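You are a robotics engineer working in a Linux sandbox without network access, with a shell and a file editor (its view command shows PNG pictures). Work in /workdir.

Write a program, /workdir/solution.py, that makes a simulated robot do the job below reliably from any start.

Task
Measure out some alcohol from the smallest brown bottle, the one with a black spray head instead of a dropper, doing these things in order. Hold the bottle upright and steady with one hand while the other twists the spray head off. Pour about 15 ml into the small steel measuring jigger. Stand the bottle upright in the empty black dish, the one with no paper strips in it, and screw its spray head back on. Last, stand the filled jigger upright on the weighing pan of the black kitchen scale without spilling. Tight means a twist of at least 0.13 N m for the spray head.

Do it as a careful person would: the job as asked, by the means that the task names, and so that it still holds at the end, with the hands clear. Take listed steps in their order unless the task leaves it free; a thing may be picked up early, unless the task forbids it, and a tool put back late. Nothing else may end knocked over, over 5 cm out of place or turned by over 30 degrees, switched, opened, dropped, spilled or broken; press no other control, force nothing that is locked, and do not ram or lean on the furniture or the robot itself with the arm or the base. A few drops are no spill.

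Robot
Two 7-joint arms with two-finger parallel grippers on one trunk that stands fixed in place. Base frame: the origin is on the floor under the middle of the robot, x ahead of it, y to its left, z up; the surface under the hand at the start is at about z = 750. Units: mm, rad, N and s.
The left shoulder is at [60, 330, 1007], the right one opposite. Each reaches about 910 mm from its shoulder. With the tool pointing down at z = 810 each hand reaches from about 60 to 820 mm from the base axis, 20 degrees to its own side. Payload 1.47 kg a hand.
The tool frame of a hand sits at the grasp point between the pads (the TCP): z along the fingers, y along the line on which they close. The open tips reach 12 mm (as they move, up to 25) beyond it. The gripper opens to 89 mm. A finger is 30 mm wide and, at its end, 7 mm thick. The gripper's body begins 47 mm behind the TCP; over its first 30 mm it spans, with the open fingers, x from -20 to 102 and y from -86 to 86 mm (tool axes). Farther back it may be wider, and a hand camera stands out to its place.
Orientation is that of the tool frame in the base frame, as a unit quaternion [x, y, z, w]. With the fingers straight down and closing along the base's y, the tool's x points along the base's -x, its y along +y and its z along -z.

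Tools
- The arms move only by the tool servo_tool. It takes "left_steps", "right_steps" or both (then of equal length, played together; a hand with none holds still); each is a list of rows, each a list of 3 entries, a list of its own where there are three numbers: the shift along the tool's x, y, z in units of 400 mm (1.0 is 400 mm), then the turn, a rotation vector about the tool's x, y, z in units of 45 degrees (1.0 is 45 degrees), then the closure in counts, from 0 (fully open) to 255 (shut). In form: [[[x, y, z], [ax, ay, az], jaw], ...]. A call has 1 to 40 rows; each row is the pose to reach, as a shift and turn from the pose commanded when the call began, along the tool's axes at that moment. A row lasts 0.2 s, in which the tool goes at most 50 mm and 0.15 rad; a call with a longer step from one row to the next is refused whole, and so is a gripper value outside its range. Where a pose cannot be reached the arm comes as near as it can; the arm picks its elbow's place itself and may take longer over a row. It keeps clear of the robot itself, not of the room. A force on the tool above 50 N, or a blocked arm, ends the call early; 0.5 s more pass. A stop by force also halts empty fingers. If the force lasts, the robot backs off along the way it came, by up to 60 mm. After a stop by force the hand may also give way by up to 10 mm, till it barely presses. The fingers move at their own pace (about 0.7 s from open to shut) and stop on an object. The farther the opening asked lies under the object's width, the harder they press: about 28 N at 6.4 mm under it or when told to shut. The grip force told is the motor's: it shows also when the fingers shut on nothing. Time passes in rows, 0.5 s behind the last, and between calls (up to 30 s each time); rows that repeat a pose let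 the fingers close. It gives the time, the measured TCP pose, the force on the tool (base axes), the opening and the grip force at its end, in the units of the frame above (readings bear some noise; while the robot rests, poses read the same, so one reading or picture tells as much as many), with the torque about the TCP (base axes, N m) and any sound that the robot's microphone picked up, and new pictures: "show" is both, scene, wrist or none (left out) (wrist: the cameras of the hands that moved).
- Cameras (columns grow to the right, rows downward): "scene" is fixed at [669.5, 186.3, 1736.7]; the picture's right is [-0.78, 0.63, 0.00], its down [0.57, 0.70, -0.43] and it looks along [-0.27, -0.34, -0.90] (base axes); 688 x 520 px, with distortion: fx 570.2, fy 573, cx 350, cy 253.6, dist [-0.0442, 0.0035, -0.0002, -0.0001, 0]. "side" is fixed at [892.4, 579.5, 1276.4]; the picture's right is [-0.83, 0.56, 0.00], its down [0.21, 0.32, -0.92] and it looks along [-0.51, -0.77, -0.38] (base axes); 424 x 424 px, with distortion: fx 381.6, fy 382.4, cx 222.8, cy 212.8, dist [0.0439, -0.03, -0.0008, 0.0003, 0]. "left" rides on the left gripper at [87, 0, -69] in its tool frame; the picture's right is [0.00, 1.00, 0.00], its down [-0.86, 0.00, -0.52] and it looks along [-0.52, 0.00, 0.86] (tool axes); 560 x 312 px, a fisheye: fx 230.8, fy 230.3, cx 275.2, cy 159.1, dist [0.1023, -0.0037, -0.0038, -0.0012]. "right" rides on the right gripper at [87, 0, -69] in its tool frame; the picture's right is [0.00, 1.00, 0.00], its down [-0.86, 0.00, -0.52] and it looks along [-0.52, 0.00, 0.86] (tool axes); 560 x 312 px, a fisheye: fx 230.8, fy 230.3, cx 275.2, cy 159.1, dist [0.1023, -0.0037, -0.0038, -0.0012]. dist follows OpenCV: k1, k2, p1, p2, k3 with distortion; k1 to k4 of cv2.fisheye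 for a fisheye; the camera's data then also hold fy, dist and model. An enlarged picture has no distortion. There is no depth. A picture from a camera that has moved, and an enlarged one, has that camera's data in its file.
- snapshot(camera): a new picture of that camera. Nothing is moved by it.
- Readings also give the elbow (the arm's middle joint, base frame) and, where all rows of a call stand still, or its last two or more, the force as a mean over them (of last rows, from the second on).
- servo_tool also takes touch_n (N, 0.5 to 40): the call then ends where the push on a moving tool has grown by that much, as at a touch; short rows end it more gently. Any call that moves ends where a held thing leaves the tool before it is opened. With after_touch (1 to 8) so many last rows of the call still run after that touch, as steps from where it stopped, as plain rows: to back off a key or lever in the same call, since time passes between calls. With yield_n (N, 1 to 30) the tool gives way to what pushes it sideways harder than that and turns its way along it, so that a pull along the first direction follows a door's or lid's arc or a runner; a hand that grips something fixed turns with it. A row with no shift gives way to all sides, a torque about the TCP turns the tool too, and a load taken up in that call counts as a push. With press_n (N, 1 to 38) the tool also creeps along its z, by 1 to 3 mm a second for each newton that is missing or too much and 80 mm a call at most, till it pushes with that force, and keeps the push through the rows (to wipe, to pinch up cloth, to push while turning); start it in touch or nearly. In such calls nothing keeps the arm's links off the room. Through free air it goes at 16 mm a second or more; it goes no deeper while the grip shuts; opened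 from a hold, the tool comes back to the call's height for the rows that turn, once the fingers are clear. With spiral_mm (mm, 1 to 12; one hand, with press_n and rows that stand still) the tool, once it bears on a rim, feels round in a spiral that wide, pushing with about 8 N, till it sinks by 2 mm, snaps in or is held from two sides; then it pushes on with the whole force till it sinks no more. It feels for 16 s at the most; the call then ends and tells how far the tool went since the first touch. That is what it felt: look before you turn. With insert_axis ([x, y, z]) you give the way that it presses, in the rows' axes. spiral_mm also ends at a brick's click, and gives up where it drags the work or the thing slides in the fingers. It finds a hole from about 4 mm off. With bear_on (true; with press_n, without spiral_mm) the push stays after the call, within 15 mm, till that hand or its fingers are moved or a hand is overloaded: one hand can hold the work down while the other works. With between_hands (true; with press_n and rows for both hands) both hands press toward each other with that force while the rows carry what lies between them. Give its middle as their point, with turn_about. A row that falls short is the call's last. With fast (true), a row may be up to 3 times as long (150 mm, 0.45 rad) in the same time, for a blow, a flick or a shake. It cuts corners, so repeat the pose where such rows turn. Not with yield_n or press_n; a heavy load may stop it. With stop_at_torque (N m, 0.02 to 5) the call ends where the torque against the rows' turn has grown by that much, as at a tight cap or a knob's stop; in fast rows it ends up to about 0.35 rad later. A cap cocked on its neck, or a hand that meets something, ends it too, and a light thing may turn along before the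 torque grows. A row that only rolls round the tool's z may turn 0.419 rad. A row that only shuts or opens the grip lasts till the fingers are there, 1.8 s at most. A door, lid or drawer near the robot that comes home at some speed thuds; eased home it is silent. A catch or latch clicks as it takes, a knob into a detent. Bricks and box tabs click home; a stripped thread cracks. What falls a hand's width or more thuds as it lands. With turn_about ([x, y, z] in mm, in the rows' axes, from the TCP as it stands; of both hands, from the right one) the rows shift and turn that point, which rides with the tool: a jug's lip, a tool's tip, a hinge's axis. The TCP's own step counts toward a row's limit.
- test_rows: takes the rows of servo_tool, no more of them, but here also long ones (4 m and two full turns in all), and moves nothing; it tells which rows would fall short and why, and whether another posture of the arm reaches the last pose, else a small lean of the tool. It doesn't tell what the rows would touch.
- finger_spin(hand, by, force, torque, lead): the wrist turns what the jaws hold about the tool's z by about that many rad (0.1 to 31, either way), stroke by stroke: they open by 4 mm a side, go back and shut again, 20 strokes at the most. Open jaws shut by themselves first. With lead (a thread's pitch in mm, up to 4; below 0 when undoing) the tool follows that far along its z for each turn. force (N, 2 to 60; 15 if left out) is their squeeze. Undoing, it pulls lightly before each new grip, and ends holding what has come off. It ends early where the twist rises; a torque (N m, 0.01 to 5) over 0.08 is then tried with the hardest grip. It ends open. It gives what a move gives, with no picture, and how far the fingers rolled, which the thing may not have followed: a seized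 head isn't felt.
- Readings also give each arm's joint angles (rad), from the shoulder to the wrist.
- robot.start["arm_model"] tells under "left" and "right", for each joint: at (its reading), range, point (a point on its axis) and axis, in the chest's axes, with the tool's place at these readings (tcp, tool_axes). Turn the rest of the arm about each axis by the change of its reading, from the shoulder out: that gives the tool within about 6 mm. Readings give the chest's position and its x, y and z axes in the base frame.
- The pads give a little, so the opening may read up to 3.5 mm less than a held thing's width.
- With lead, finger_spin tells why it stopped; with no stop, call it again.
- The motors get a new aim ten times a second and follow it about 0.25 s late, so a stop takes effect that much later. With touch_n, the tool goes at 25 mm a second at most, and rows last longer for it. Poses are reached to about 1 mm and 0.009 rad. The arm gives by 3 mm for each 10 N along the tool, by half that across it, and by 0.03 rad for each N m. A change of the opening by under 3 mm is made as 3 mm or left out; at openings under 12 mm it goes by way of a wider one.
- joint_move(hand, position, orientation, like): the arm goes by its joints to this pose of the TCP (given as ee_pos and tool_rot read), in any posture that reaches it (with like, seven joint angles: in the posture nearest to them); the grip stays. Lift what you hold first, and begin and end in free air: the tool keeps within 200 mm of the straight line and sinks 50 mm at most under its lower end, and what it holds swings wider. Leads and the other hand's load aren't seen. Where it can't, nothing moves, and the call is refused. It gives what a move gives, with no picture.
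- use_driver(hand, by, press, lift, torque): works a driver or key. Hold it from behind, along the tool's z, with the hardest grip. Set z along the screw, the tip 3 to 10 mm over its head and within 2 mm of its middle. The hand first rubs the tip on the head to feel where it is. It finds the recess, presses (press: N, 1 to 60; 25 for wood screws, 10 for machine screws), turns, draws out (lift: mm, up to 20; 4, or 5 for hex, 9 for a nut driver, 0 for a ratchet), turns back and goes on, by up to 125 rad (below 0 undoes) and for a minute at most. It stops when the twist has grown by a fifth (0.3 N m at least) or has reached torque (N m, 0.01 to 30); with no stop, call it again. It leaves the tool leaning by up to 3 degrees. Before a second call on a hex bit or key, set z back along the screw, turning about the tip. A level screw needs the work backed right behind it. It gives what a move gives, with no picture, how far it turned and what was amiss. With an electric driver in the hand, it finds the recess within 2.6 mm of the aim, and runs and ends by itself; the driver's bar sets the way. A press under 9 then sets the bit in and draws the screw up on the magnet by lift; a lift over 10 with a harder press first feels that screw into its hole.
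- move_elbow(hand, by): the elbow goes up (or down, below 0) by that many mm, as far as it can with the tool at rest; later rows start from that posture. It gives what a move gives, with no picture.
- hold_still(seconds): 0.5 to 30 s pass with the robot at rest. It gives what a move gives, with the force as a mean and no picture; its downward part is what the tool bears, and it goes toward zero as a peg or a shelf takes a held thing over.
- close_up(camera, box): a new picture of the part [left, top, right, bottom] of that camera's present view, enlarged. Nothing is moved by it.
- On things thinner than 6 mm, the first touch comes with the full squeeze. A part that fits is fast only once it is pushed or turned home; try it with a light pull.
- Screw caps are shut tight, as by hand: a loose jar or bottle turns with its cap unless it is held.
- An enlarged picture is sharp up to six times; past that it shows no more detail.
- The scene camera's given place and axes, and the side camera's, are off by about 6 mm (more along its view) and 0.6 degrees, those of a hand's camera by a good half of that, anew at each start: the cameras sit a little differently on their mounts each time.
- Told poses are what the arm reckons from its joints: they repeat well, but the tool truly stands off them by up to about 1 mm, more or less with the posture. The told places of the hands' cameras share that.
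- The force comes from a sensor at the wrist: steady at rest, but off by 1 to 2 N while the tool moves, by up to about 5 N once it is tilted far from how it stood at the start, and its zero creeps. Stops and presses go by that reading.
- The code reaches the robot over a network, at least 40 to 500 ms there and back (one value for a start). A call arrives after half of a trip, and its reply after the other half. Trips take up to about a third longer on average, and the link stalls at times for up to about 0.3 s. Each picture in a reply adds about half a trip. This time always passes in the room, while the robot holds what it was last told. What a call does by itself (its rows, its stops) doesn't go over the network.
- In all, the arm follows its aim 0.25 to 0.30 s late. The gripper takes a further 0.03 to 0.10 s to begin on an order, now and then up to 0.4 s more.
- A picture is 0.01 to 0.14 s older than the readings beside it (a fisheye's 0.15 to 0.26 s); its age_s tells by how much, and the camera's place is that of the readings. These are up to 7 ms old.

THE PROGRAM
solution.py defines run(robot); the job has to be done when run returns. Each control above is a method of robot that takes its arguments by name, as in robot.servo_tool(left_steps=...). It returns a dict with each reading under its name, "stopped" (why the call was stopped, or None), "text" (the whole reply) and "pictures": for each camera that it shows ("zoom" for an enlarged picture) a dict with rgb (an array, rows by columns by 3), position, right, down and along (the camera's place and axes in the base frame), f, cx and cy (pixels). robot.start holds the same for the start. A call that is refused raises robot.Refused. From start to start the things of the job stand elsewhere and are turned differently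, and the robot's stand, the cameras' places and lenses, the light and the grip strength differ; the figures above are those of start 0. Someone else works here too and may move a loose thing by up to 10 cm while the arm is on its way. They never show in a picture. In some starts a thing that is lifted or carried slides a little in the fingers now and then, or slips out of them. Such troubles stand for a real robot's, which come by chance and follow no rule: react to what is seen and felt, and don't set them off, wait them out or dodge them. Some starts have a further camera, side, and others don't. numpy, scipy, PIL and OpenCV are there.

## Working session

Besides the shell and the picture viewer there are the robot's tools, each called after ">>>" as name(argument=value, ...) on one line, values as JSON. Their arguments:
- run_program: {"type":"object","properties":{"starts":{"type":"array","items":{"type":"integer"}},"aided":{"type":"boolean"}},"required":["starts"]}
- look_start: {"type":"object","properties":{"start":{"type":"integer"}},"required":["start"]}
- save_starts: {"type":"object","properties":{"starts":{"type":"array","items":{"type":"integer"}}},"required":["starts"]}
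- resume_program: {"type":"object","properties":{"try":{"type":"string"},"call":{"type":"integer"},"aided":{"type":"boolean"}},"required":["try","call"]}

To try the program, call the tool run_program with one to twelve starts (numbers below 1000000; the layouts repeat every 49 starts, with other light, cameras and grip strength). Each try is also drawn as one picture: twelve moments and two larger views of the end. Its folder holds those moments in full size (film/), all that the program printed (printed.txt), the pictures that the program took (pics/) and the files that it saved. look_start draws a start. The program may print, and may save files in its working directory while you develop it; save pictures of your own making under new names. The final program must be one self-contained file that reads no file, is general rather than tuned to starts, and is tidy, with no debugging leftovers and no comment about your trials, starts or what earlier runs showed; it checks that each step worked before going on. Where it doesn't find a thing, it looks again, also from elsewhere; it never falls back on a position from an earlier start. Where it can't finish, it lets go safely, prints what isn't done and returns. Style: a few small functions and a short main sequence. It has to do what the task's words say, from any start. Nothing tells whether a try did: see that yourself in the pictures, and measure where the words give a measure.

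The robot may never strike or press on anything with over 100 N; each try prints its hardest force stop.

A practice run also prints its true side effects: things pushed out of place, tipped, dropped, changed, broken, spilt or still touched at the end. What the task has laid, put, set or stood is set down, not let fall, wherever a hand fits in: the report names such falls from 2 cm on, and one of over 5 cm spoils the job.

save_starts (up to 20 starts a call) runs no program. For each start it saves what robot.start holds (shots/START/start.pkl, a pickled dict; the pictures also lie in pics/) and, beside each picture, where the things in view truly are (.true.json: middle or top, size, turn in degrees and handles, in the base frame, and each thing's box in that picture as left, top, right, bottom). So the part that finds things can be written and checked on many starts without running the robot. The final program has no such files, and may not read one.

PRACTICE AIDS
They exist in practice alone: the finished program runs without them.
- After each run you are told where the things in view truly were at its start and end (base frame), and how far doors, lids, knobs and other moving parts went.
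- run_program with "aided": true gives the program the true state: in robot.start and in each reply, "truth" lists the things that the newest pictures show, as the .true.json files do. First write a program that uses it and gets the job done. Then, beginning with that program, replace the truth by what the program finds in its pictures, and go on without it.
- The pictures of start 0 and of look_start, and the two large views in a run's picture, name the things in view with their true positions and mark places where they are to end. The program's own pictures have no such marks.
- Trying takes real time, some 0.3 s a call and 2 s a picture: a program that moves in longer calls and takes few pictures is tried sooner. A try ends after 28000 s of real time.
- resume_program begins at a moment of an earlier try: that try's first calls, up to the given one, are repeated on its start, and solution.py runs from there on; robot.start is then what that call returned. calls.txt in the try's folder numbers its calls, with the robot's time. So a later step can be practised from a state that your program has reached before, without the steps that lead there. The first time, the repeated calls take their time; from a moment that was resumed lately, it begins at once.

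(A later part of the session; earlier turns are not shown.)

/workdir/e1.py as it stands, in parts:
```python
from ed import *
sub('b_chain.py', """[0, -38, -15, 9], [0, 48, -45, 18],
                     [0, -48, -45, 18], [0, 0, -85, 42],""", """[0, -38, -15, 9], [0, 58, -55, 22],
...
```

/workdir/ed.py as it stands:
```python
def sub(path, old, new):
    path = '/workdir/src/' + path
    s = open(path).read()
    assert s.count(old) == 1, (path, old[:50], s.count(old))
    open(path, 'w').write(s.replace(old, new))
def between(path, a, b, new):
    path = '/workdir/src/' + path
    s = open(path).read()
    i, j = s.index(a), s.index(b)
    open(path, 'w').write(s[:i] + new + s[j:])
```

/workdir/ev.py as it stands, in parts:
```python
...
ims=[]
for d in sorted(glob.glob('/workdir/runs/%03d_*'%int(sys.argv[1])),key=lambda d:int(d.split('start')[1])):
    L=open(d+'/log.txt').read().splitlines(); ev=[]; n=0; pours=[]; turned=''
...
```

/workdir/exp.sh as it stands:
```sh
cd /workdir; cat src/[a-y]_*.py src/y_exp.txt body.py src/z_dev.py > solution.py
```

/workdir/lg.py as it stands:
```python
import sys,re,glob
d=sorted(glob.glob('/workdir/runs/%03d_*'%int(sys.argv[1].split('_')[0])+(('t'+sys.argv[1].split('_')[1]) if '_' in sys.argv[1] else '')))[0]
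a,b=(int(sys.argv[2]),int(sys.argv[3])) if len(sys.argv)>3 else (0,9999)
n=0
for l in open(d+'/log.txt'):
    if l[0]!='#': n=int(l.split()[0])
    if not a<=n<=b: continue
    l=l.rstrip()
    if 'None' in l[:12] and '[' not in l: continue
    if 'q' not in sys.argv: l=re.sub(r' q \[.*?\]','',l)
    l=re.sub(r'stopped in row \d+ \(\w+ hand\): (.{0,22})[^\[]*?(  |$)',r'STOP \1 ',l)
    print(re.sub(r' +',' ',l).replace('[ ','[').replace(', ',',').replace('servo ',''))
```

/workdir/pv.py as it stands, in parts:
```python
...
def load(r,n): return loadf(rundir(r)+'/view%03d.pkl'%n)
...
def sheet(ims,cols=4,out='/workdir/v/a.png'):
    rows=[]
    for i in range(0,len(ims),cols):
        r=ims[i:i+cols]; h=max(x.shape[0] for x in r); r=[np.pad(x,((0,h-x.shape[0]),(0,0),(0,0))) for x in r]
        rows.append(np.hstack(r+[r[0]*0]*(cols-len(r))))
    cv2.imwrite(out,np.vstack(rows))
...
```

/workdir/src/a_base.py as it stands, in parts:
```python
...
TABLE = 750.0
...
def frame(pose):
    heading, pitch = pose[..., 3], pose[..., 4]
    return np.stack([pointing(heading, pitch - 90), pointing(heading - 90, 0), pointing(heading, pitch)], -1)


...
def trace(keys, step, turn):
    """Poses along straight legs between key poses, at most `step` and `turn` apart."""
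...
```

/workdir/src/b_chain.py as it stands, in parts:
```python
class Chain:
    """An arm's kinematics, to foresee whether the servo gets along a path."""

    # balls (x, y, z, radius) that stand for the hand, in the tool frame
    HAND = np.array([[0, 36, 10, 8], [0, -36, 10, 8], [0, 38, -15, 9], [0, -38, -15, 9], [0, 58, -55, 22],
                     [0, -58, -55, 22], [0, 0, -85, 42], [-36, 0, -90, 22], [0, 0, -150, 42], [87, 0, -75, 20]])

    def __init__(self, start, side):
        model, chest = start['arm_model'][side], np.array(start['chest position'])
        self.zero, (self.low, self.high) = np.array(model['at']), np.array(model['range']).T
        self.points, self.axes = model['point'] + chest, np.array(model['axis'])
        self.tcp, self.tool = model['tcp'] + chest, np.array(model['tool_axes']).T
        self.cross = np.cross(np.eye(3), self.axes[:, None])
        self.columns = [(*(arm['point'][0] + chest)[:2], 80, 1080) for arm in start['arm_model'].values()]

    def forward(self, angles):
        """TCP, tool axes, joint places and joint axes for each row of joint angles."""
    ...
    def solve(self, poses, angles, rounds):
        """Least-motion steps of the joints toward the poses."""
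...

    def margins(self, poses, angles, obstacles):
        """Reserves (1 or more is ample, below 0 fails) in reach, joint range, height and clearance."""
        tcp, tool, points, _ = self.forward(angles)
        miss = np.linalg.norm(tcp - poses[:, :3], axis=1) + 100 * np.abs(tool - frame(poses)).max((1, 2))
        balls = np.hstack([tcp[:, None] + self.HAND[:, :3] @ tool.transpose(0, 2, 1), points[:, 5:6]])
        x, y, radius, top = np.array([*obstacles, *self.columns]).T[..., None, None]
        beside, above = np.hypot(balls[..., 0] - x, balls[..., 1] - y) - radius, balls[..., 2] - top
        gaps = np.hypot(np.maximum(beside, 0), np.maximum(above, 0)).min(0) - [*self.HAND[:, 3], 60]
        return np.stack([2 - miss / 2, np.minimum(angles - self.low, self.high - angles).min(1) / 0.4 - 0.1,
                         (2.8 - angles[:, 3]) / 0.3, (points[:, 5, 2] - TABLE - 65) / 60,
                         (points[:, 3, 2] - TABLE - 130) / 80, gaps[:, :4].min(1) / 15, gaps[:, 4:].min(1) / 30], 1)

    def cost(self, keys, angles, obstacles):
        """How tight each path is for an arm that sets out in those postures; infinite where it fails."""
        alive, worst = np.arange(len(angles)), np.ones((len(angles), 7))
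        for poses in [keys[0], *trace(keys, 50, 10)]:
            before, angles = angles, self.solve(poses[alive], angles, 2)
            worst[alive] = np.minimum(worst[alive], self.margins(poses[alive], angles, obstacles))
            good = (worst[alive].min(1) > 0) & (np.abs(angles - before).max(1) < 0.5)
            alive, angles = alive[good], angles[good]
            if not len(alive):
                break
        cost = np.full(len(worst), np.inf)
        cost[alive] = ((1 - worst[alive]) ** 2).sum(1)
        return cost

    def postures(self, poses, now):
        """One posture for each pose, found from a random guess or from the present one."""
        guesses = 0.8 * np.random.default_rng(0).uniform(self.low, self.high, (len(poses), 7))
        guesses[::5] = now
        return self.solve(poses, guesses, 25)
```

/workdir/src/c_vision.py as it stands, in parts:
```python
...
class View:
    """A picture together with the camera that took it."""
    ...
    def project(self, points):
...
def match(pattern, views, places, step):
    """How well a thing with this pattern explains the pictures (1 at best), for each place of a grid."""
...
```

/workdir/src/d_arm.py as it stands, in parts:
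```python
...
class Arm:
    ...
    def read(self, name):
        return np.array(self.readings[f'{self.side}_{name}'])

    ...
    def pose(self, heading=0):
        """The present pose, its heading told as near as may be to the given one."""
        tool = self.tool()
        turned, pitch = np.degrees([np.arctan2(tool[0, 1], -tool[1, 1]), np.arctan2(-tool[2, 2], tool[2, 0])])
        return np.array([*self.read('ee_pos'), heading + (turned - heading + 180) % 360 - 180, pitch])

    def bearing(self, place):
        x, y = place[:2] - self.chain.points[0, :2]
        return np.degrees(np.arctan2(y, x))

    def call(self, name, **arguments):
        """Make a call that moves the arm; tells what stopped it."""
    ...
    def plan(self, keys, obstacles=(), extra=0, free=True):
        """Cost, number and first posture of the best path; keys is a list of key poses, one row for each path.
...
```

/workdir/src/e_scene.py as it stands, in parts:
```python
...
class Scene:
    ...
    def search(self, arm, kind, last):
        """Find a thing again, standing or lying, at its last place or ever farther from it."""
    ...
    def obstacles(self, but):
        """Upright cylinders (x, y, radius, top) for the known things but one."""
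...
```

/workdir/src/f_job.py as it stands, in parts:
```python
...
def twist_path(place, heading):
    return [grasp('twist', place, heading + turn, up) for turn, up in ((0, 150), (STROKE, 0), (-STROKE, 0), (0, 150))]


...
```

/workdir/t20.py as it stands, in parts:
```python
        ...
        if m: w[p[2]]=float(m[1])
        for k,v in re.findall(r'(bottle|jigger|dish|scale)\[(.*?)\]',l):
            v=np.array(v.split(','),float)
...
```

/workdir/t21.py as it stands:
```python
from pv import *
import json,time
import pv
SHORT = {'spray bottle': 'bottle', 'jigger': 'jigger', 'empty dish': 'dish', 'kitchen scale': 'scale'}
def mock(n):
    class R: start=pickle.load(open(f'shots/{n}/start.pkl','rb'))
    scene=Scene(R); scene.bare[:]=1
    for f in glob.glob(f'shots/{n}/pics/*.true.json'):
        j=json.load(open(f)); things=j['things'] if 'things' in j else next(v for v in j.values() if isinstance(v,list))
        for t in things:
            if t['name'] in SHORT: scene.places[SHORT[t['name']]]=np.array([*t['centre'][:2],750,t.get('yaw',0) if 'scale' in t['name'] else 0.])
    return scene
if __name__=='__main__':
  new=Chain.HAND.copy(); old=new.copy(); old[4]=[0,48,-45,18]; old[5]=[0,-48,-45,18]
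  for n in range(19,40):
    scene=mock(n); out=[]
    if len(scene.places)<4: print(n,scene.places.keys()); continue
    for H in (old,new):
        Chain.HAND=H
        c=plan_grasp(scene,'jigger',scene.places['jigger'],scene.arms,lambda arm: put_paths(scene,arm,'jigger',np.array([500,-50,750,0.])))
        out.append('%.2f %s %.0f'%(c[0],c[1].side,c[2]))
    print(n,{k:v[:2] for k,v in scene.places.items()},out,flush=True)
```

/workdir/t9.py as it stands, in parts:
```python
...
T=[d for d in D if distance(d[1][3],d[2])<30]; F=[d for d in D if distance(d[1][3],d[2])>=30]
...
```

View /workdir/v/a.png

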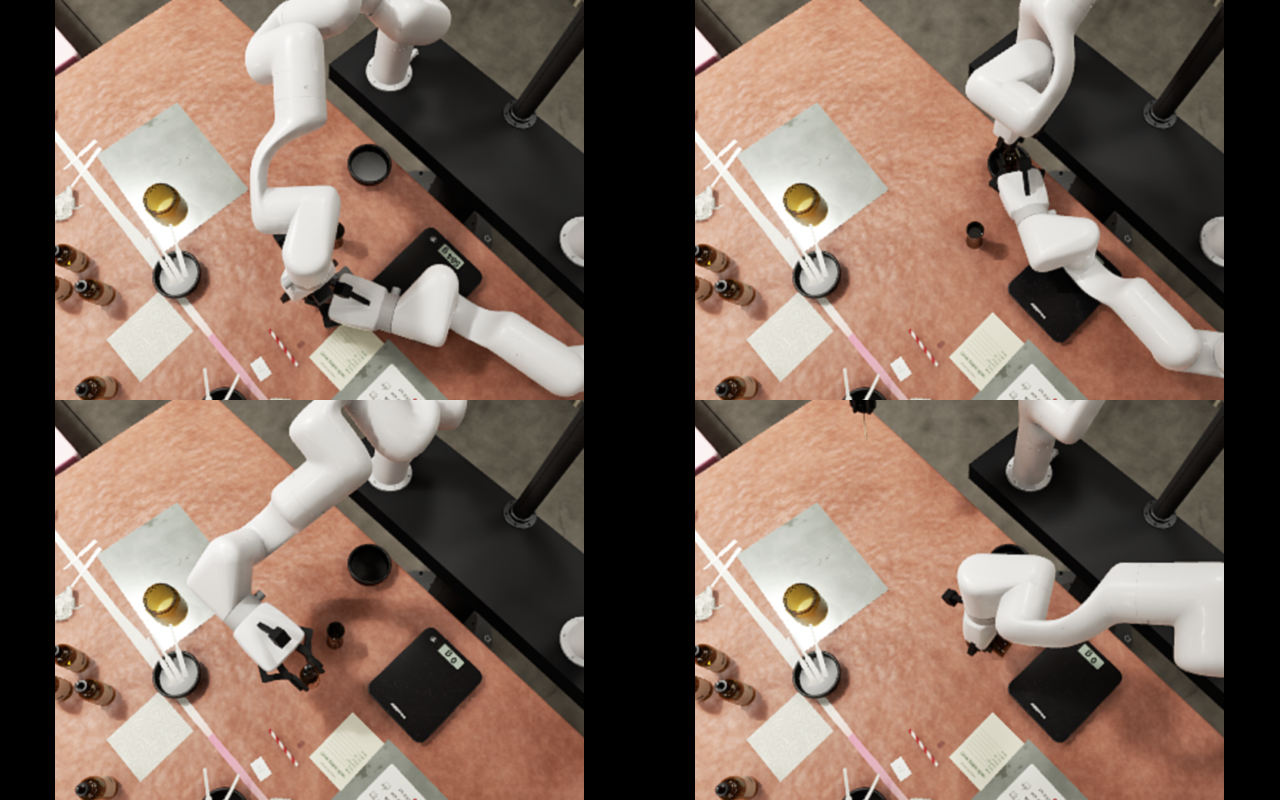

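```bash
cd /workdir; grep -n "joint\|# neck\|FAILED\|# bring" runs/046_start33/log.txt | tail -32 | cut -c1-230; echo;  grep -n "joint\|# neck\|FAILED\|# bring" runs/046_start39/log.txt | tail -22 | cut -c1-230; grep -h "leant" runs/044_start19/log.txt runs/046_start33/log.txt | cut -c1-330; cat t19.py
```

```text
1:1 4.3 l joint [ 449.8  190.1 1100.7   -0.    75.1] F [-0.1  0.   0. ] Tz 0.0 w 88.9 q [-0.  -0.4  0.3  2.1  0.1  1.2  0.3]  
2:2 8.4 r joint [ 449.7 -190.4 1099.5   -0.1   75.1] F [-0.3 -0.1 -0.1] Tz 0.02 w 88.9 q [ 0.6 -0.4 -0.1  2.1 -0.2  1.2  0.5]   head[725, -194, 760, 0, -50]
21:11 17.0 l joint [ 539.4  189.8 1030.1   -0.2   35. ] F [ 1.1  1.4 -0.6] Tz -0.14 w 88.9 q [-0.3 -0.4  0.4  2.5 -1.3  0.   1.5]  
22:12 19.4 r joint [ 539.9 -189.5 1029.5   -0.3   35. ] F [-0.4 -0.5  0.6] Tz 0.12 w 88.9 q [ 0.6 -0.3 -0.3  2.5 -1.5  0.3  1.6]  
32:17 27.6 l joint [ 399.8  519.8 1099.9  -40.    65. ] F [ 0.3  0.4 -0.1] Tz -0.02 w 88.9 q [ 0.2 -0.6 -0.7  2.1  0.   1.3 -1.1]  
33:18 29.5 r joint [ 657.8   26.  1008.8   42.2   30.1] F [-0.3 -0.5  0.4] Tz 0.06 w 88.9 q [-0.   0.5  0.5  1.5 -2.3 -0.2  1.9]  
43:# bring jigger 0.07 [535.7 -89.3 928.5  -9.5  30. ] 42.41 | true [700, 67, 891, 0, 66]
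61:35 70.5 r joint [ 400.6 -519.9 1100.    40.1   65.2] F [-0.4 -0.3 -0.2] Tz 0.03 w 88.9 q [ 0.2 -0.5 -0.7  2.1  0.1  1.3 -1.2]  
62:36 73.8 l joint [ 696.8 -131.9  997.5  -67.    15.1] F [ 1.7  2.9 -0.6] Tz -0.38 w 88.9 q [ 1.   0.8 -0.8  1.5  2.1  1.  -1.9]  
72:# bring bottle 0.15 [ 409.7 -192.3  932.1  -87.7   15. ] -67.02 | true [724, -194, 890, 0, -50]
84:53 108.0 l joint [ 421.5 -135.9  997.8  -99.1   15.1] F [1.4 2.1 0.2] Tz -0.18 w 88.9 q [ 1.2  0.2 -0.7  2.1  1.8  1.2 -2.3]  
93:60 120.1 r joint [ 410.4 -201.5  993.   -99.3   89.9] F [-0.2  0.   0.1] Tz 0.01 w 88.9 q [-0.1 -0.4  0.4  2.3  0.2  1.2  1.9]  
122:89 185.1 r joint [ 399.7 -520.1 1099.8   40.    65.2] F [ 0.  -0.3 -0.1] Tz 0.06 w 21.7 q [-0.  -0.5 -0.6  2.1  0.2  1.3 -1.3]   head[414, -508, 1019, 25, 96]
124:# bring bottle 1.29 [547.9  86.6 930.3 -92.6  45. ] -99.11 | true [410, -203, 891, 0, -72]
215:# bring bottle 1.06 [ 408.1  -56.9  935.3 -152.7   45. ] -92.71 | true [540, -86, 870, 1, -65]
226:# neck bottle 0.42 [ 253.7 -135.   755.     0. ] [ 252.  -135.6  755.     0. ] | true [252, -136, 755, 0, -125] v49
227:147 254.8 r joint [ 618.4 -276.6 1226.6  -82.3  109. ] F [-0.7 -0.5  0.6] Tz 0.09 w 21.7 q [ 1.1 -0.5 -0.8  2.1  1.4  0.  -0.2]   head[655, -260, 1196, 80, -52]
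228:148 257.1 r joint [ 512.6  -91.4 1239.8   53.7   16.5] F [-0.5 -0.8  0.3] Tz 0.04 w 21.7 q [ 1.3 -0.7 -0.8  2.2  0.9  0.4 -0.7]   head[531, -55, 1212, 78, 100]
229:149 260.5 r joint [ 343.8  -46.5 1486.6  -47.2  -90. ] F [-0.8 -0.3  0.5] Tz 0.02 w 21.7 q [ 0.2 -0.7  0.1  2.2 -0.8 -0.5 -0.6]   head[372, -19, 1472, 110, 108]
230:150 262.7 r joint [ 306.    41.2 1377.1 -114.7 -168.7] F [-0.7 -0.3  0.5] Tz 0.01 w 21.7 q [-0.  -0.7  0.4  2.2 -1.2 -0.7 -0.6]   head[328, 76, 1364, 96, 105]
231:# FAILED the right arm finds no way
237:156 275.5 l joint [ 400.1  520.1 1099.5  -40.1   64.9] F [ 0.7  0.5 -0.2] Tz -0.04 w 88.9 q [ 0.7 -1.  -0.9  2.1 -0.4  1.4 -0.8]  

25:14 33.5 l joint [ 744.9  -25.1 1008.4  -10.7   30.1] F [ 2.3 -1.8  0.9] Tz 0.17 w 88.7 q [-0.1  0.8  0.9  1.5 -1.8  0.6  1.5]  
35:# bring jigger 0.02 [496.  -78.4 928.5 -22.   30. ] -10.74 | true [803, -37, 890, 0, 153]
53:31 79.9 l joint [ 400.7  519.8 1100.   -40.1   65. ] F [ 0.4 -0.5  0.2] Tz 0.0 w 88.7 q [-2.   1.5  2.3  2.  -0.9  1.8 -0.4]  
54:32 84.0 r joint [ 716.1 -177.   997.7   31.2   15.2] F [0.  0.2 0.2] Tz -0.01 w 88.7 q [ 1.1  0.5 -1.   2.   2.4  0.8 -2.2]  
64:# bring bottle 0.17 [620.8 -37.7 932.1  95.9  15. ] 30.93 | true [775, -143, 890, 0, -49]
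76:49 125.9 r joint [ 399.4 -520.2 1100.    40.    65.1] F [ 0.6  0.  -0.5] Tz 0.02 w 88.7 q [ 0.1 -0.5 -0.6  2.1  0.1  1.3 -1.3]  
77:50 130.1 l joint [588.4  29.2 997.9 -61.8  15.1] F [ 1.4 -1.5  0.1] Tz -0.08 w 88.7 q [-0.9  1.1  1.5  2.3 -0.1 -0.3 -1.1]  
86:57 144.1 r joint [620.5 -28.3 992.9 -61.8  89.7] F [ 0.3 -0.2 -0.3] Tz 0.0 w 88.7 q [-0.1  0.8  1.1  1.1 -0.7  1.6  1.9]  stops so far 
115:86 219.2 r joint [ 400.1 -520.2 1100.1   39.8   65.1] F [ 0.4 -0.2 -0.2] Tz 0.02 w 21.7 q [-0.  -0.5 -0.6  2.1  0.2  1.3 -1.3]  stops so far  head[414, -510, 1020, 25, 142]
117:# bring bottle 1.03 [467.9  91.3 930.3 -79.5  45. ] -61.60 | true [622, -29, 891, 0, 16]
204:# bring bottle 0.93 [ 392.5   -6.5  935.3 -119.7   45. ] -79.21 | true [500, -80, 867, 0, -2]
215:# neck bottle 0.84 [ 307.4 -162.3  755.     0. ] [ 309.6 -159.   755.     0. ] | true [306, -164, 755, 0, -43] v44
216:142 306.4 r joint [ 333.8 -285.1 1171.   -28.9   82.2] F [ 0.5 -0.4 -0.1] Tz 0.03 w 21.7 q [-0.4 -0.9  0.1  2.3  0.5  1.6  0.2]  stops so far  bottle[307, -164, 755, 0, -43] head[348, -274, 1091, 26, 76]
217:143 308.9 r joint [ 311.1 -195.2 1111.2  -72.5   95.3] F [ 0.2 -0.4 -0.2] Tz 0.01 w 21.7 q [-0.6 -1.1  0.5  2.3  0.7  1.7  1. ]  stops so far  head[320, -190, 1029, 15, 32]
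218:144 313.2 r joint [ 443.3 -345.6 1226.6  -40.1   34.3] F [ 0.2 -0.3 -1. ] Tz 0.02 w 21.7 q [-0.7 -1.   0.7  2.3 -0.2  0.9  0.5]  stops so far  head[465, -374, 1171, 58, 58]
219:145 315.6 r joint [ 564.1 -203.7 1286.1   94.6  115.9] F [ 0.6  0.1 -0.5] Tz -0.03 w 21.7 q [-0.8 -0.8  0.8  2.2 -1.   0.2  0. ]  stops so far  head[603, -218, 1272, 89, -115]
220:146 319.4 r joint [ 534.6 -161.2 1315.8  164.   150.8] F [ 0.5  0.7 -0.5] Tz -0.08 w 21.7 q [-0.1 -0.5  0.1  2.2 -1.4 -0.2 -0.3]  stops so far  head[575, -152, 1294, 85, -88]
221:147 321.4 r joint [ 515.3  -89.1 1142.7 -178.5  131.7] F [ 0.1 -0.5 -1.1] Tz 0.07 w 21.7 q [ 0.6 -0.2 -0.5  2.1 -1.9 -0.5 -0.5]  stops so far  head[542, -63, 1094, 65, -73]
222:148 324.4 r joint [ 307.2 -162.2  998.4 -120.    89.9] F [ 0.5 -0.3 -0.2] Tz 0.0 w 21.7 q [ 2.2  0.4 -1.9  2.1 -2.7 -1.3 -1. ]  stops so far  head[313, -154, 920, 36, -20]
235:# FAILED lost the grip on the spray head | true [320, -149, 806, 63, -40]
240:164 367.5 r joint [ 400.  -520.5 1099.9   40.2   65.1] F [-0.1 -0.8 -0.2] Tz 0.05 w 88.3 q [ 1.9 -0.2 -2.6  1.5 -2.8 -1.4  1.7]  stops so far  bottle[306, -164, 755, 0, -44]
245:169 379.9 l joint [ 399.6  520.4 1100.1  -39.9   65. ] F [ 0.6 -0.6  0.2] Tz 0.0 w 88.3 q [-2.3  1.1  2.2  2.1 -0.5  1.4 -0.7]  stops so far 
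163 280.0 r joint [ 300.9   23.2 1207.8 -134.   151.3] F [-0.1 -0.6  3.7] Tz -0.02 w 21.9 q [-0.1 -0.6  0.4  2.3 -1.7 -0.9 -0.7]  the left forearm leant on something, up to 8 N  head[322, 56, 1186, 88, 152]
164 282.0 r joint [ 252.7 -188.2  998.1 -130.5   89.7] F [0.2 0.1 0.2] Tz -0.01 w 21.6 q [-0.6 -0.5  0.8  2.3 -2.7 -1.3 -0.8]  the left forearm leant on something, up to 5 N  head[261, -178, 922, 42, -94]
154 271.1 l servo [ 258.8 -132.6 1009.5 -152.5   14.8] F [1.2 1.4 0.9] Tz 0.06 w 60.0 q [ 1.1  0.4 -0.5  1.8  1.2  1.9 -2.3]  the left upper arm leant on something, up to 9 N  head[221, 191, 1273, 119, -55]
from pv import *
import json
class R:
    start=pickle.load(open('shots/0/start.pkl','rb'))
scene=Scene(R)
L,Rt=scene.arms
homeq=np.array([0.7,-1.0,-0.9,2.1,-0.4,1.4,-0.8])
for arm in scene.arms:
    q=arm.chain.solve(arm.home[None],homeq[None],30)[0]
    arm.readings[arm.side+'_joint angles']=q; arm.readings[arm.side+'_ee_pos']=arm.home[:3]
    print(q)
def study(arm,place,h):
    keys=np.repeat(np.array(twist_path(place,h))[:,None],300,1); now=arm.read('joint angles')
    ang=arm.chain.postures(keys[0],now)
    c=arm.chain.cost(keys,ang,())
    mid=arm.chain.forward((ang+now)/2)[0]
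    wide=np.linalg.norm(mid-(keys[0][:,:3]+arm.home[:3])/2,axis=1)
    ok=wide<200
    b=np.argmin(np.where(ok,c,np.inf))
    return c.min(),c[ok].min() if ok.any() else np.inf, ang[b]
for p in ([253,-188],[273,-96],[320,-224],[408,-264],[298,15],[445,-123]):
    place=np.array([*p,755,0.]); print(p,'bearing L',L.bearing(place))
    for h in range(-150,-20,15):
        a,b,q=study(Rt,place,h); print('   R twist h',h,'any %.2f narrow %.2f'%(a,b),q)
```

```bash
cd /workdir; cat src/y_exp.txt; cat body.py; cat ed.py; python lg.py 46_39 136 142 q; python lg.py 46_33 142 147 q; python lg.py 46_38 144 147 q
```

```text
def resumed(robot, _, run_dir):
    import pickle
    old = pickle.load(open('/workdir/shots/%s/start.pkl' % run_dir.split('start')[1], 'rb'))
    now, robot.start = robot.start, old
    scene = Scene(robot)
    for a in scene.arms:
        a.readings.update(now); a.jaw = 255 if a.read('gripper_force') > 5 else float(np.clip(255 * (1 - a.read('opening') / 88.8), 0, 255))
    import glob
    seen = []
    for f in sorted(glob.glob('/workdir/runs/%s/view*.pkl' % run_dir)):
        w, t, p = pickle.load(open(f, 'rb'))
        if w[0] == 'lookout':
            seen += [View(a, b) for a, b in p]
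        if w[0] == 'fine' and w[2] > 0.4: scene.places[w[1]] = w[3]
    scene.chart(seen[:4])
    return scene
def run(robot):
    scene = resumed(robot, '', '042_start11'); holder, twister = scene.arms
    heading = holder.pose()[3]; place = np.array([279., -246, 755, 0])
    keys = np.repeat(np.array(twist_path(place, heading), float)[:, None], 150, 1)
    now = twister.read('joint angles'); print('now', now, holder.read('elbow'), holder.read('joint angles'))
    angles = twister.chain.postures(keys[0], now)
    costs = twister.chain.cost(keys, angles, ())
    done = []
    for i in np.argsort(costs + 0.05 * np.linalg.norm(angles - now, axis=1)):
        if np.isinf(costs[i]): break
        if any(np.abs(angles[i] - d).max() < 0.6 for d in done): continue
        done.append(angles[i])
        try:
            twister.swing(keys[0, 0], like=angles[i].tolist()); r = twister.read('joint angles')
            twister.swing(twister.home, like=now.tolist())
        except Failed as e:
            r = str(e)
        print('%.2f' % costs[i], angles[i], twister.chain.forward(angles[i:i+1])[2][0, 3], r)
        if len(done) > 9: break
    print('servo', twister.plan(keys[:, :1], free=False))
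    try:
        twister.swing(keys[0, 0]); print(twister.read('joint angles'))
    except Failed as e: print(e)
def sub(path, old, new):
    path = '/workdir/src/' + path
    s = open(path).read()
    assert s.count(old) == 1, (path, old[:50], s.count(old))
    open(path, 'w').write(s.replace(old, new))
def between(path, a, b, new):
    path = '/workdir/src/' + path
    s = open(path).read()
    i, j = s.index(a), s.index(b)
    open(path, 'w').write(s[:i] + new + s[j:])
136 291.1 l [313.2 -152.7 842.3 -119.3 15. ] F [-0.2 0.1 -2.4] Tz 0.04 w 36.3 q [-0.5 1.6 1.3 2.2 -0.3 0.4 -1.5] stops so far bottle[307,-164,797,0,-42]
137 297.0 l [313.6 -152.8 800.2 -119.9 14.9] F [0.3 0.1 -1. ] Tz 0.0 w 36.3 q [-0.5 1.6 1.2 2.2 -0.3 0.4 -1.6] STOP the force on the tool bottle[307,-164,755,0,-43]
138 298.6 l [314.1 -152.2 800.3 -119.9 14.9] F [0. 0.1 -1.4] Tz 0.01 w 53.6 q [-0.5 1.6 1.2 2.2 -0.3 0.4 -1.6] stops so far
139 300.1 l [313.4 -152.7 796.8 -120. 14.9] F [0.2 0.1 -1.4] Tz -0.02 w 53.6 q [-0.5 1.6 1.2 2.2 -0.3 0.4 -1.6] stops so far
140 302.3 l [313.3 -152.5 796.9 -119.9 14.9] F [-0.2 0.5 -1.5] Tz 0.01 w 36.3 q [-0.5 1.6 1.2 2.2 -0.3 0.4 -1.6] stops so far bottle[306,-164,755,0,-43]
# neck bottle 0.84 [307.4 -162.3 755. 0. ] [309.6 -159. 755. 0. ] | true [306,-164,755,0,-43] v44
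142 306.4 r joint [333.8 -285.1 1171. -28.9 82.2] F [0.5 -0.4 -0.1] Tz 0.03 w 21.7 q [-0.4 -0.9 0.1 2.3 0.5 1.6 0.2] stops so far bottle[307,-164,755,0,-43] head[348,-274,1091,26,76]
142 246.8 l [259.8 -132.3 796.7 -152.5 15. ] F [1.3 1.6 0.6] Tz 0.09 w 37.2 q [1. 0.9 -0.4 1.7 1.3 1.8 -2.7] STOP the force on the tool bottle[252,-136,755,0,-125]
143 248.2 l [258.8 -131.9 796.9 -152.6 15. ] F [1.4 1.6 0.7] Tz 0.08 w 54.0 q [1. 0.9 -0.4 1.7 1.3 1.8 -2.7]
144 249.2 l [258.8 -131.9 796.8 -152.5 15. ] F [1.4 1.4 0.9] Tz 0.06 w 54.0 q [1. 0.9 -0.4 1.7 1.3 1.8 -2.7]
145 250.5 l [259.3 -132. 796.8 -152.4 14.9] F [1.8 1.4 0.7] Tz 0.06 w 37.2 q [1. 0.9 -0.4 1.7 1.3 1.8 -2.7]
# neck bottle 0.42 [253.7 -135. 755. 0. ] [252. -135.6 755. 0. ] | true [252,-136,755,0,-125] v49
147 254.8 r joint [618.4 -276.6 1226.6 -82.3 109. ] F [-0.7 -0.5 0.6] Tz 0.09 w 21.7 q [1.1 -0.5 -0.8 2.1 1.4 0. -0.2] head[655,-260,1196,80,-52]
144 274.3 l [240. -106. 796.7 -115.9 14.9] F [-0.1 0.3 0.7] Tz 0.04 w 54.5 q [-1.3 -0.9 2.1 2.5 2.2 1.9 -2.6]
145 275.9 l [239.9 -105.9 796.8 -115.9 14.9] F [-0.1 0.2 0.9] Tz 0.06 w 36.0 q [-1.3 -0.9 2.1 2.5 2.2 1.9 -2.6] bottle[236,-114,755,0,-41]
# neck bottle 0.54 [236.2 -113.3 755. 0. ] [237. -113.4 755. 0. ] | true [236,-114,755,0,-41] v48
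147 279.9 r joint [367.5 -249.1 1087.5 -33.9 91.9] F [0.2 0.4 0. ] Tz -0.02 w 22.0 q [-1. -0.9 0.6 2.3 0.7 1.7 0.1] head[372,-240,1004,14,63]
```

```bash
cd /workdir; cat > body.py <<'E'
def run(robot):
    scene = resumed(robot, '', '046_start39'); holder, twister = scene.arms
    heading = holder.pose()[3]; place = np.array([307.4, -162.3, 755, 0])
    keys = np.repeat(np.array(twist_path(place, heading), float)[:, None], 400, 1)
    now = twister.read('joint angles'); print('now', now, holder.read('elbow'), holder.read('joint angles'))
    angles = twister.chain.postures(keys[0], now)
    costs = twister.chain.cost(keys, angles, ())
    done = []
    def jm(pose, q):
        try:
            twister.call('joint_move', hand='right', position=pose[:3].tolist(), like=q.tolist(), orientation=Rotation.from_matrix(frame(pose)).as_quat().tolist())
            return twister.read('joint angles')
        except Failed as e:
            return str(e)
    for way in (0, 360):
        tcp, tool = twister.read('ee_pos'), twister.tool()
        path = np.array(trace([twister.pose(), keys[0, 0] + [0, 0, 0, way, 0], keys[1, 0] + [0, 0, 0, way, 0], keys[2, 0] + [0, 0, 0, way, 0]], 100, 20))
        turns = Rotation.from_matrix(tool.T @ frame(path)).as_rotvec(degrees=True) / 45
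        rows = [[a, b, 255] for a, b in zip(((path[:, :3] - tcp) @ tool / 400).tolist(), turns.tolist())]
        try: print(way, robot.test_rows(right_steps=rows)['text'][:900])
        except Exception as e: print(e)
    for i in np.argsort(costs + 0.05 * np.linalg.norm(angles - now, axis=1)):
        if np.isinf(costs[i]): break
        if any(np.abs(angles[i] - d).max() < 0.5 for d in done): continue
        done.append(angles[i])
        r = jm(keys[0, 0], angles[i])
        if not isinstance(r, str): jm(twister.home.astype(float), now)
        print('%.2f' % costs[i], angles[i], twister.chain.forward(angles[i:i+1])[2][0, 3], r)
        if len(done) > 14: break
    print('servo', twister.plan(keys[:, :1], free=False))
E
sh exp.sh
```

```text
(no output)
```

>>> resume_program(try="046_start39", call=141, aided=true)

```text
start 39: the program crashed; ended at 317 s after 10 calls; force stops 0; side effects: spray is still touched; spray/cap is still touched; picture: runs/047_start39/film.png
truly, at the start (base frame, mm): spray bottle middle [775.0, -144.0, 790.0], turned -50.0 degrees; jigger middle [803.0, -36.0, 793.0], turned 153.0 degrees; empty dish middle [310.0, -160.0, 765.0], turned 78.0 degrees; kitchen scale pan top [438.0, 130.0, 768.0], turned -90.0 degrees; kitchen scale tare button middle [334.0, 75.0, 769.0], slid to -0.0 (shut 0.0, open 2.0); kitchen scale middle [420.0, 130.0, 759.0], turned -90.0 degrees
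truly, at the end (base frame, mm): spray bottle middle [306.0, -164.0, 795.0], turned -43.0 degrees; jigger middle [500.0, -83.0, 793.0], turned 142.0 degrees; empty dish middle [310.0, -160.0, 765.0], turned 78.0 degrees; kitchen scale pan top [438.0, 130.0, 768.0], turned -90.0 degrees; spray button middle [396.0, -524.0, 1111.0], slid to -0.0 (shut 0.0, open 4.0); spray head middle [414.0, -509.0, 1063.0], turned 142.0 degrees; kitchen scale tare button middle [334.0, 75.0, 769.0], slid to -0.0 (shut 0.0, open 2.0); kitchen scale middle [420.0, 130.0, 759.0], turned -90.0 degrees; record card middle [648.0, 114.0, 751.0], turned -88.0 degrees; metal sheet middle [679.0, -488.0, 751.0], turned -93.0 degrees
truly, parts that move: kitchen scale tare button slides from 0 (shut) to 2 (open) mm: -0 at the start, -0 to -0 on the way, -0 at the end; spray button slides from 0 (shut) to 4 (open) mm: -0 at the start, -0 to -0 on the way, -0 at the end
now [-0.  -0.5 -0.6  2.1  0.2  1.3 -1.3] [340. 425. 969.] [-0.5  1.6  1.2  2.2 -0.3  0.4 -1.6]
'right_tool_rot'
'right_tool_rot'
0.08 [-1.  -0.5  1.2  2.1 -2.7 -1.3 -1. ] [  35.3 -198.8 1273.3] the right arm cannot make a move: it found no way there; nothing moved
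0.07 [ 2.3 -0.6 -1.2  2.1  2.6 -1.3  0.2] [ 187.7 -410.3 1263.7] the right arm cannot make a move: it found no way there; nothing moved
0.10 [-0.9  0.6  2.   2.1  2.6 -1.3  0.3] [ 194.4 -413.7 1259.2] the right arm cannot make a move: it found no way there; nothing moved
0.36 [-0.9 -1.4  0.9  2.4  0.9  1.9  1.7] [ -73.5  -77.2 1090.4] the right arm cannot make a move: it found no way there; nothing moved
0.33 [ 2.2  0.4 -1.9  2.1 -2.7 -1.3 -0.9] [  40.3 -221.  1283.5] the right arm cannot make a move: it found no way there; nothing moved
0.35 [ 2.1  1.5 -2.3  2.4  0.9  2.   1.7] [ -60.3  -65.3 1071.7] the right arm cannot make a move: it found no way there; nothing moved
0.77 [-0.4 -0.9  0.7  2.5  0.6  1.5  2.1] [-115.2 -214.  1218.2] [-0.4 -0.9  0.7  2.5  0.6  1.5  2.1]
servo (np.float64(0.5827511906192229), np.int64(0), array([ 0. , -0.5, -0.6,  2.1,  0.2,  1.3, -1.3]))
Traceback (most recent call last):
  File "solution.py", line 1200, in run
    first = robot.start['pictures']['scene']
            ~~~~~~~~~~~~~~~~~~~~~~~^^^^^^^^^
KeyError: 'scene'
```

```bash
cd /workdir; python - <<'E'
from t21 import *
st=pickle.load(open('shots/39/start.pkl','rb'))
ims=[]
for name in ('scene','side'):
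    v=View(st['pictures'][name]); im=np.ascontiguousarray(st['pictures'][name]['rgb'][:,:,::-1]); s=1.6 if name=='side' else 1.3
    im=cv2.resize(im,None,fx=s,fy=s)
    for (x,y),col in (((60,330),(0,255,0)),((60,-330),(0,255,0)),((0,0),(0,0,255)),((-100,0),(255,0,0))):
        for z in range(740,1300,40):
            r,c=v.project(np.array([x,y,z],float)); cv2.circle(im,(int(c*s),int(r*s)),2,col,-1)
    ims.append(im)
sheet([np.pad(i,((0,0),(0,900-i.shape[1]),(0,0))) for i in ims],2)
E
```

```text
(no output)
```

View /workdir/v/a.png

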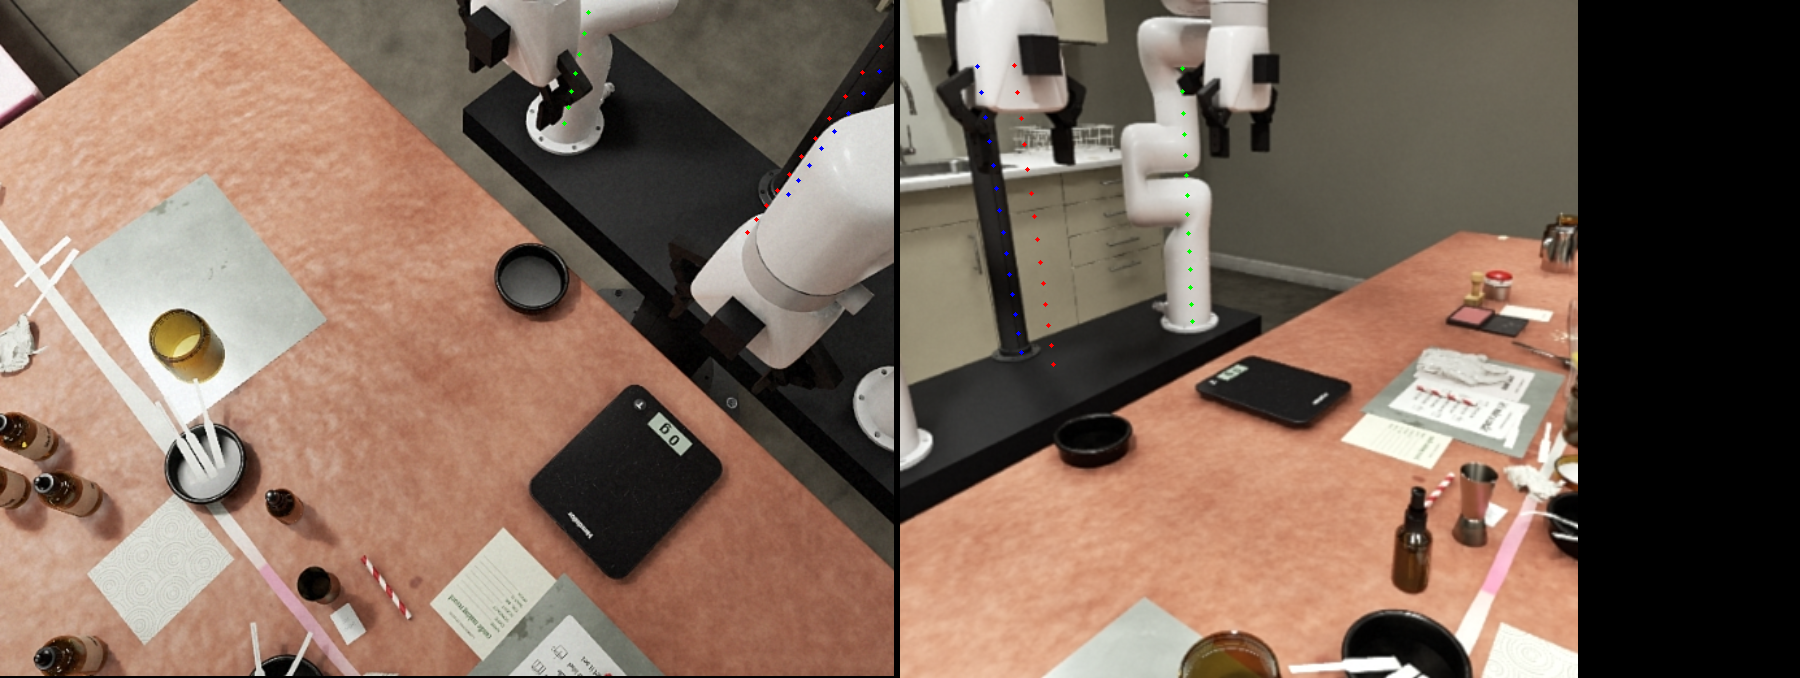

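```bash
cd /workdir; cp -r src src_old47; python - <<'E'
from ed import *
sub('b_chain.py',"""        self.columns = [(*(arm['point'][0] + chest)[:2], 80, 1080) for arm in start['arm_model'].values()]
""","""        self.trunk = [(-105, 0, 30, 2000), *((*(arm['point'][0] + chest)[:2], 80, 1080) for arm in start['arm_model'].values())]
""")
between('b_chain.py',"    def margins(self","    def cost(self",'''    def margins(self, poses, angles, obstacles):
        """Reserves (1 or more is ample, below 0 fails) in reach, joint range, height and clearance."""
        tcp, tool, points, axes = self.forward(angles)
        miss = np.linalg.norm(tcp - poses[:, :3], axis=1) + 100 * np.abs(tool - frame(poses)).max((1, 2))
        housing = points[:, 5] + 45 * axes[:, 5]
        links = np.stack([points[:, 5], housing, housing + 90 * axes[:, 4], points[:, 3]], 1)
        balls = np.hstack([tcp[:, None] + self.HAND[:, :3] @ tool.transpose(0, 2, 1), links])
        x, y, radius, top = np.array([*obstacles, *self.trunk]).T[..., None, None]
        beside, above = np.hypot(balls[..., 0] - x, balls[..., 1] - y) - radius, balls[..., 2] - top
        gaps = np.hypot(np.maximum(beside, 0), np.maximum(above, 0)).min(0) - [*self.HAND[:, 3], *self.LINKS]
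        return np.stack([2 - miss / 2, np.minimum(angles - self.low, self.high - angles).min(1) / 0.4 - 0.1,
                         (2.8 - angles[:, 3]) / 0.3, (links[..., 2] - self.LINKS - TABLE - 10).min(1) / 60,
                         (points[:, 3, 2] - TABLE - 130) / 80, gaps[:, :4].min(1) / 15, gaps[:, 4:].min(1) / 30], 1)

''')
sub('b_chain.py',"""[87, 0, -75, 20]])
""","""[87, 0, -75, 20]])
    LINKS = [55, 52, 45, 80]  # radii of the wrist, the housing on its side, the forearm next to that, and the elbow
""")
E
cat > t25.py <<'E'
from t21 import *
import re
def cases(runs):
  for r in runs:
    for d in sorted(glob.glob('/workdir/runs/%03d_*'%r),key=lambda d:int(d.split('start')[1])):
        last={}; 
        for l in open(d+'/log.txt'):
            m=re.match(r'\d+ [\d.]+ ([lr]) (\w+) \[(.*?)\] F.* w ([\d.]+) q \[(.*?)\]',l)
            if m: last[m[1]]=(np.array(m[3].split(),float),np.array(m[5].split(),float),float(m[4])); who=m[1]
            if l.startswith('# neck'):
                yield d.split('/')[-1],who,last,np.array(re.search(r'\[(.*?)\]',l)[1].split(),float); break
def put(arm,pose,q):
    q=arm.chain.solve(pose[None],q[None],10)[0]
    arm.readings.update({arm.side+'_joint angles':q,arm.side+'_ee_pos':pose[:3],arm.side+'_tool_rot':Rotation.from_matrix(frame(pose)).as_quat()})
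if __name__=='__main__':
  for name,who,last,place in cases([42,44,45,46]):
    s=mock(int(name.split('start')[1])%49); H,T=s.arms if who=='l' else s.arms[::-1]
    put(H,*last[who][:2]); put(T,*last[T.side[0]][:2])
    h=H.pose()[3]; out=[]
    for dh in (0,-20,20):
        keys=np.repeat(np.array(twist_path(place,h+dh))[:,None],2,1)
        starts=np.array([T.pose(h+dh+w) for w in (-180,180)])
        c,b,_=T.plan([starts,*keys],free=False); out.append('%.2f'%c)
        if dh==0:
            keys=np.repeat(np.array(twist_path(place,h))[:,None],300,1)
            c2,b,q=T.plan([np.tile(starts,(150,1)),*keys]); out.append('(free %.2f %s)'%(c2,q if c>1 else ''))
    hm=H.chain.margins(H.pose()[None],H.read('joint angles')[None],s.obstacles('bottle'))[0]
    print(name,who,place[:2],'h %.0f rel %.0f'%(h,(h-T.bearing(place)+180)%360-180),*out,'holder',hm[3:].round(1).clip(-9,1),flush=True)
E
python t25.py
```

```text
042_start10 r [ 447.2 -122.9] h -5 rel 45 0.03 (free 0.01 ) 0.03 0.03 holder [1. 1. 1. 1.]
042_start14 r [297.9  15. ] h 33 rel 86 0.02 (free 0.02 ) 0.02 0.02 holder [1. 1. 1. 1.]
042_start15 r [ 374.9 -124.5] h -14 rel 41 0.03 (free 0.01 ) 0.03 0.03 holder [1. 1. 1. 1.]
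042_start16 r [336.3 -74.4] h 21 rel 77 0.08 (free 0.04 ) 0.08 0.08 holder [1. 1. 1. 1.]
044_start8 r [335.3 -86.4] h -10 rel 46 0.02 (free 0.02 ) 0.02 0.02 holder [1.  1.  1.  0.1]
044_start9 r [ 323.8 -230.6] h -117 rel -52 0.00 (free 0.00 ) 0.00 0.00 holder [1. 1. 1. 1.]
044_start11 r [ 278.9 -244.2] h -121 rel -52 0.00 (free 0.00 ) 0.00 0.00 holder [1. 1. 1. 1.]
044_start12 r [274.7 -86.7] h -137 rel -75 0.02 (free 0.02 ) 0.02 0.02 holder [1. 1. 1. 1.]
044_start13 r [ 317.  -254.1] h -104 rel -38 0.01 (free 0.01 ) 0.01 0.01 holder [1.  1.  1.  0.1]
044_start18 r [ 364.8 -168.8] h -114 rel -55 0.01 (free 0.01 ) 0.01 0.01 holder [ 1.   1.   1.  -0.2]
044_start19 r [ 262.5 -188.1] h -130 rel -62 0.01 (free 0.01 ) 0.01 0.01 holder [1. 1. 1. 1.]
044_start20 r [ 408.3 -264.3] h -34 rel 25 inf (free inf [ 0.49  0.96  0.78  1.93 -2.63  1.21  2.38]) inf inf holder [1. 1. 1. 1.]
045_start19 l [ 254.  -188.6] h -130 rel -166 inf (free 1.73 [ 1.59 -0.21 -2.23  1.54 -2.88 -1.38  1.75]) inf inf holder [1.  1.  0.4 0.4]
045_start21 r [274.9  38.4] h 123 rel 177 0.52 (free 0.30 ) inf 0.00 holder [1.  1.  0.4 0.3]
045_start22 l [367.2  -6.8] h 9 rel -38 0.00 (free 0.00 ) 0.00 0.00 holder [1.  1.  0.4 0.4]
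045_start23 r [ 501.4 -122.9] h 77 rel 123 0.05 (free 0.02 ) 0.05 0.05 holder [1.  1.  0.4 0.4]
045_start24 l [ 446.5 -266.1] h -23 rel -33 0.00 (free 0.00 ) 0.00 0.00 holder [1.  1.  0.4 0.4]
045_start25 l [ 362.6 -300.4] h -105 rel -111 0.73 (free 0.34 ) 0.67 0.78 holder [1.  1.  0.4 0.3]
045_start26 l [ 340.8 -397.7] h -94 rel -80 inf (free 0.57 [-1.61 -0.5   0.63  2.07  0.71  1.58 -1.78]) inf inf holder [1.  1.  0.4 0.4]
045_start27 l [ 343.9 -200.8] h -98 rel -122 inf (free 0.52 [-0.22 -0.43 -0.43  2.12  0.26  1.31 -1.38]) inf inf holder [1.  1.  0.5 0.3]
045_start28 l [ 369.6 -302.9] h -85 rel -90 0.79 (free 0.37 ) 0.79 0.79 holder [1.  1.  0.4 0.4]
045_start29 l [ 350.1 -127.4] h -101 rel -136 0.08 (free 0.08 ) 0.06 0.11 holder [1.  1.  0.4 0.4]
046_start24 l [ 447.6 -265.2] h -79 rel -89 0.00 (free 0.00 ) 0.00 0.00 holder [1.  1.  0.4 0.4]
046_start30 l [ 457.6 -266.1] h -75 rel -84 0.00 (free 0.00 ) 0.00 0.00 holder [1.  1.  0.4 0.3]
046_start31 l [ 384.8 -198.2] h -86 rel -108 0.19 (free 0.11 ) 0.18 0.19 holder [1.  1.  0.5 0.4]
046_start32 l [ 450.2 -235.9] h -24 rel -37 0.00 (free 0.00 ) 0.00 0.00 holder [1.  1.  0.5 0.4]
046_start33 l [ 253.7 -135. ] h -152 rel 162 inf (free 0.84 [ 1.09 -1.39 -0.86  2.05 -0.82  1.69 -0.42]) inf 0.93 holder [1.  1.  0.4 0.4]
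046_start34 l [ 420.7 -219.1] h -81 rel -98 0.02 (free 0.02 ) 0.02 0.02 holder [1.  1.  0.4 0.4]
046_start35 l [ 339.9 -312.8] h -35 rel -38 inf (free 0.86 [-1.6  -0.5   0.63  2.08  0.71  1.57 -1.77]) inf inf holder [1.  1.  0.5 0.4]
046_start36 l [ 317.6 -275.4] h -103 rel -115 inf (free inf [-0.01 -0.49 -0.58  2.12  0.16  1.3  -1.28]) inf inf holder [1.  1.  0.4 0.4]
046_start37 l [294.6  19.8] h -142 rel 162 inf (free 0.08 [ 0.86 -1.12 -0.93  2.09 -0.59  1.48 -0.63]) inf 1.15 holder [1.  1.  0.4 0.4]
046_start38 l [ 236.2 -113.3] h -116 rel -167 inf (free 0.73 [-0.05 -0.47 -0.56  2.12  0.17  1.3  -1.3 ]) inf inf holder [1.  1.  0.4 0.4]
046_start39 l [ 307.4 -162.3] h -120 rel -154 0.59 (free 0.59 ) 1.17 0.65 holder [0.1 1.  0.4 0. ]
```

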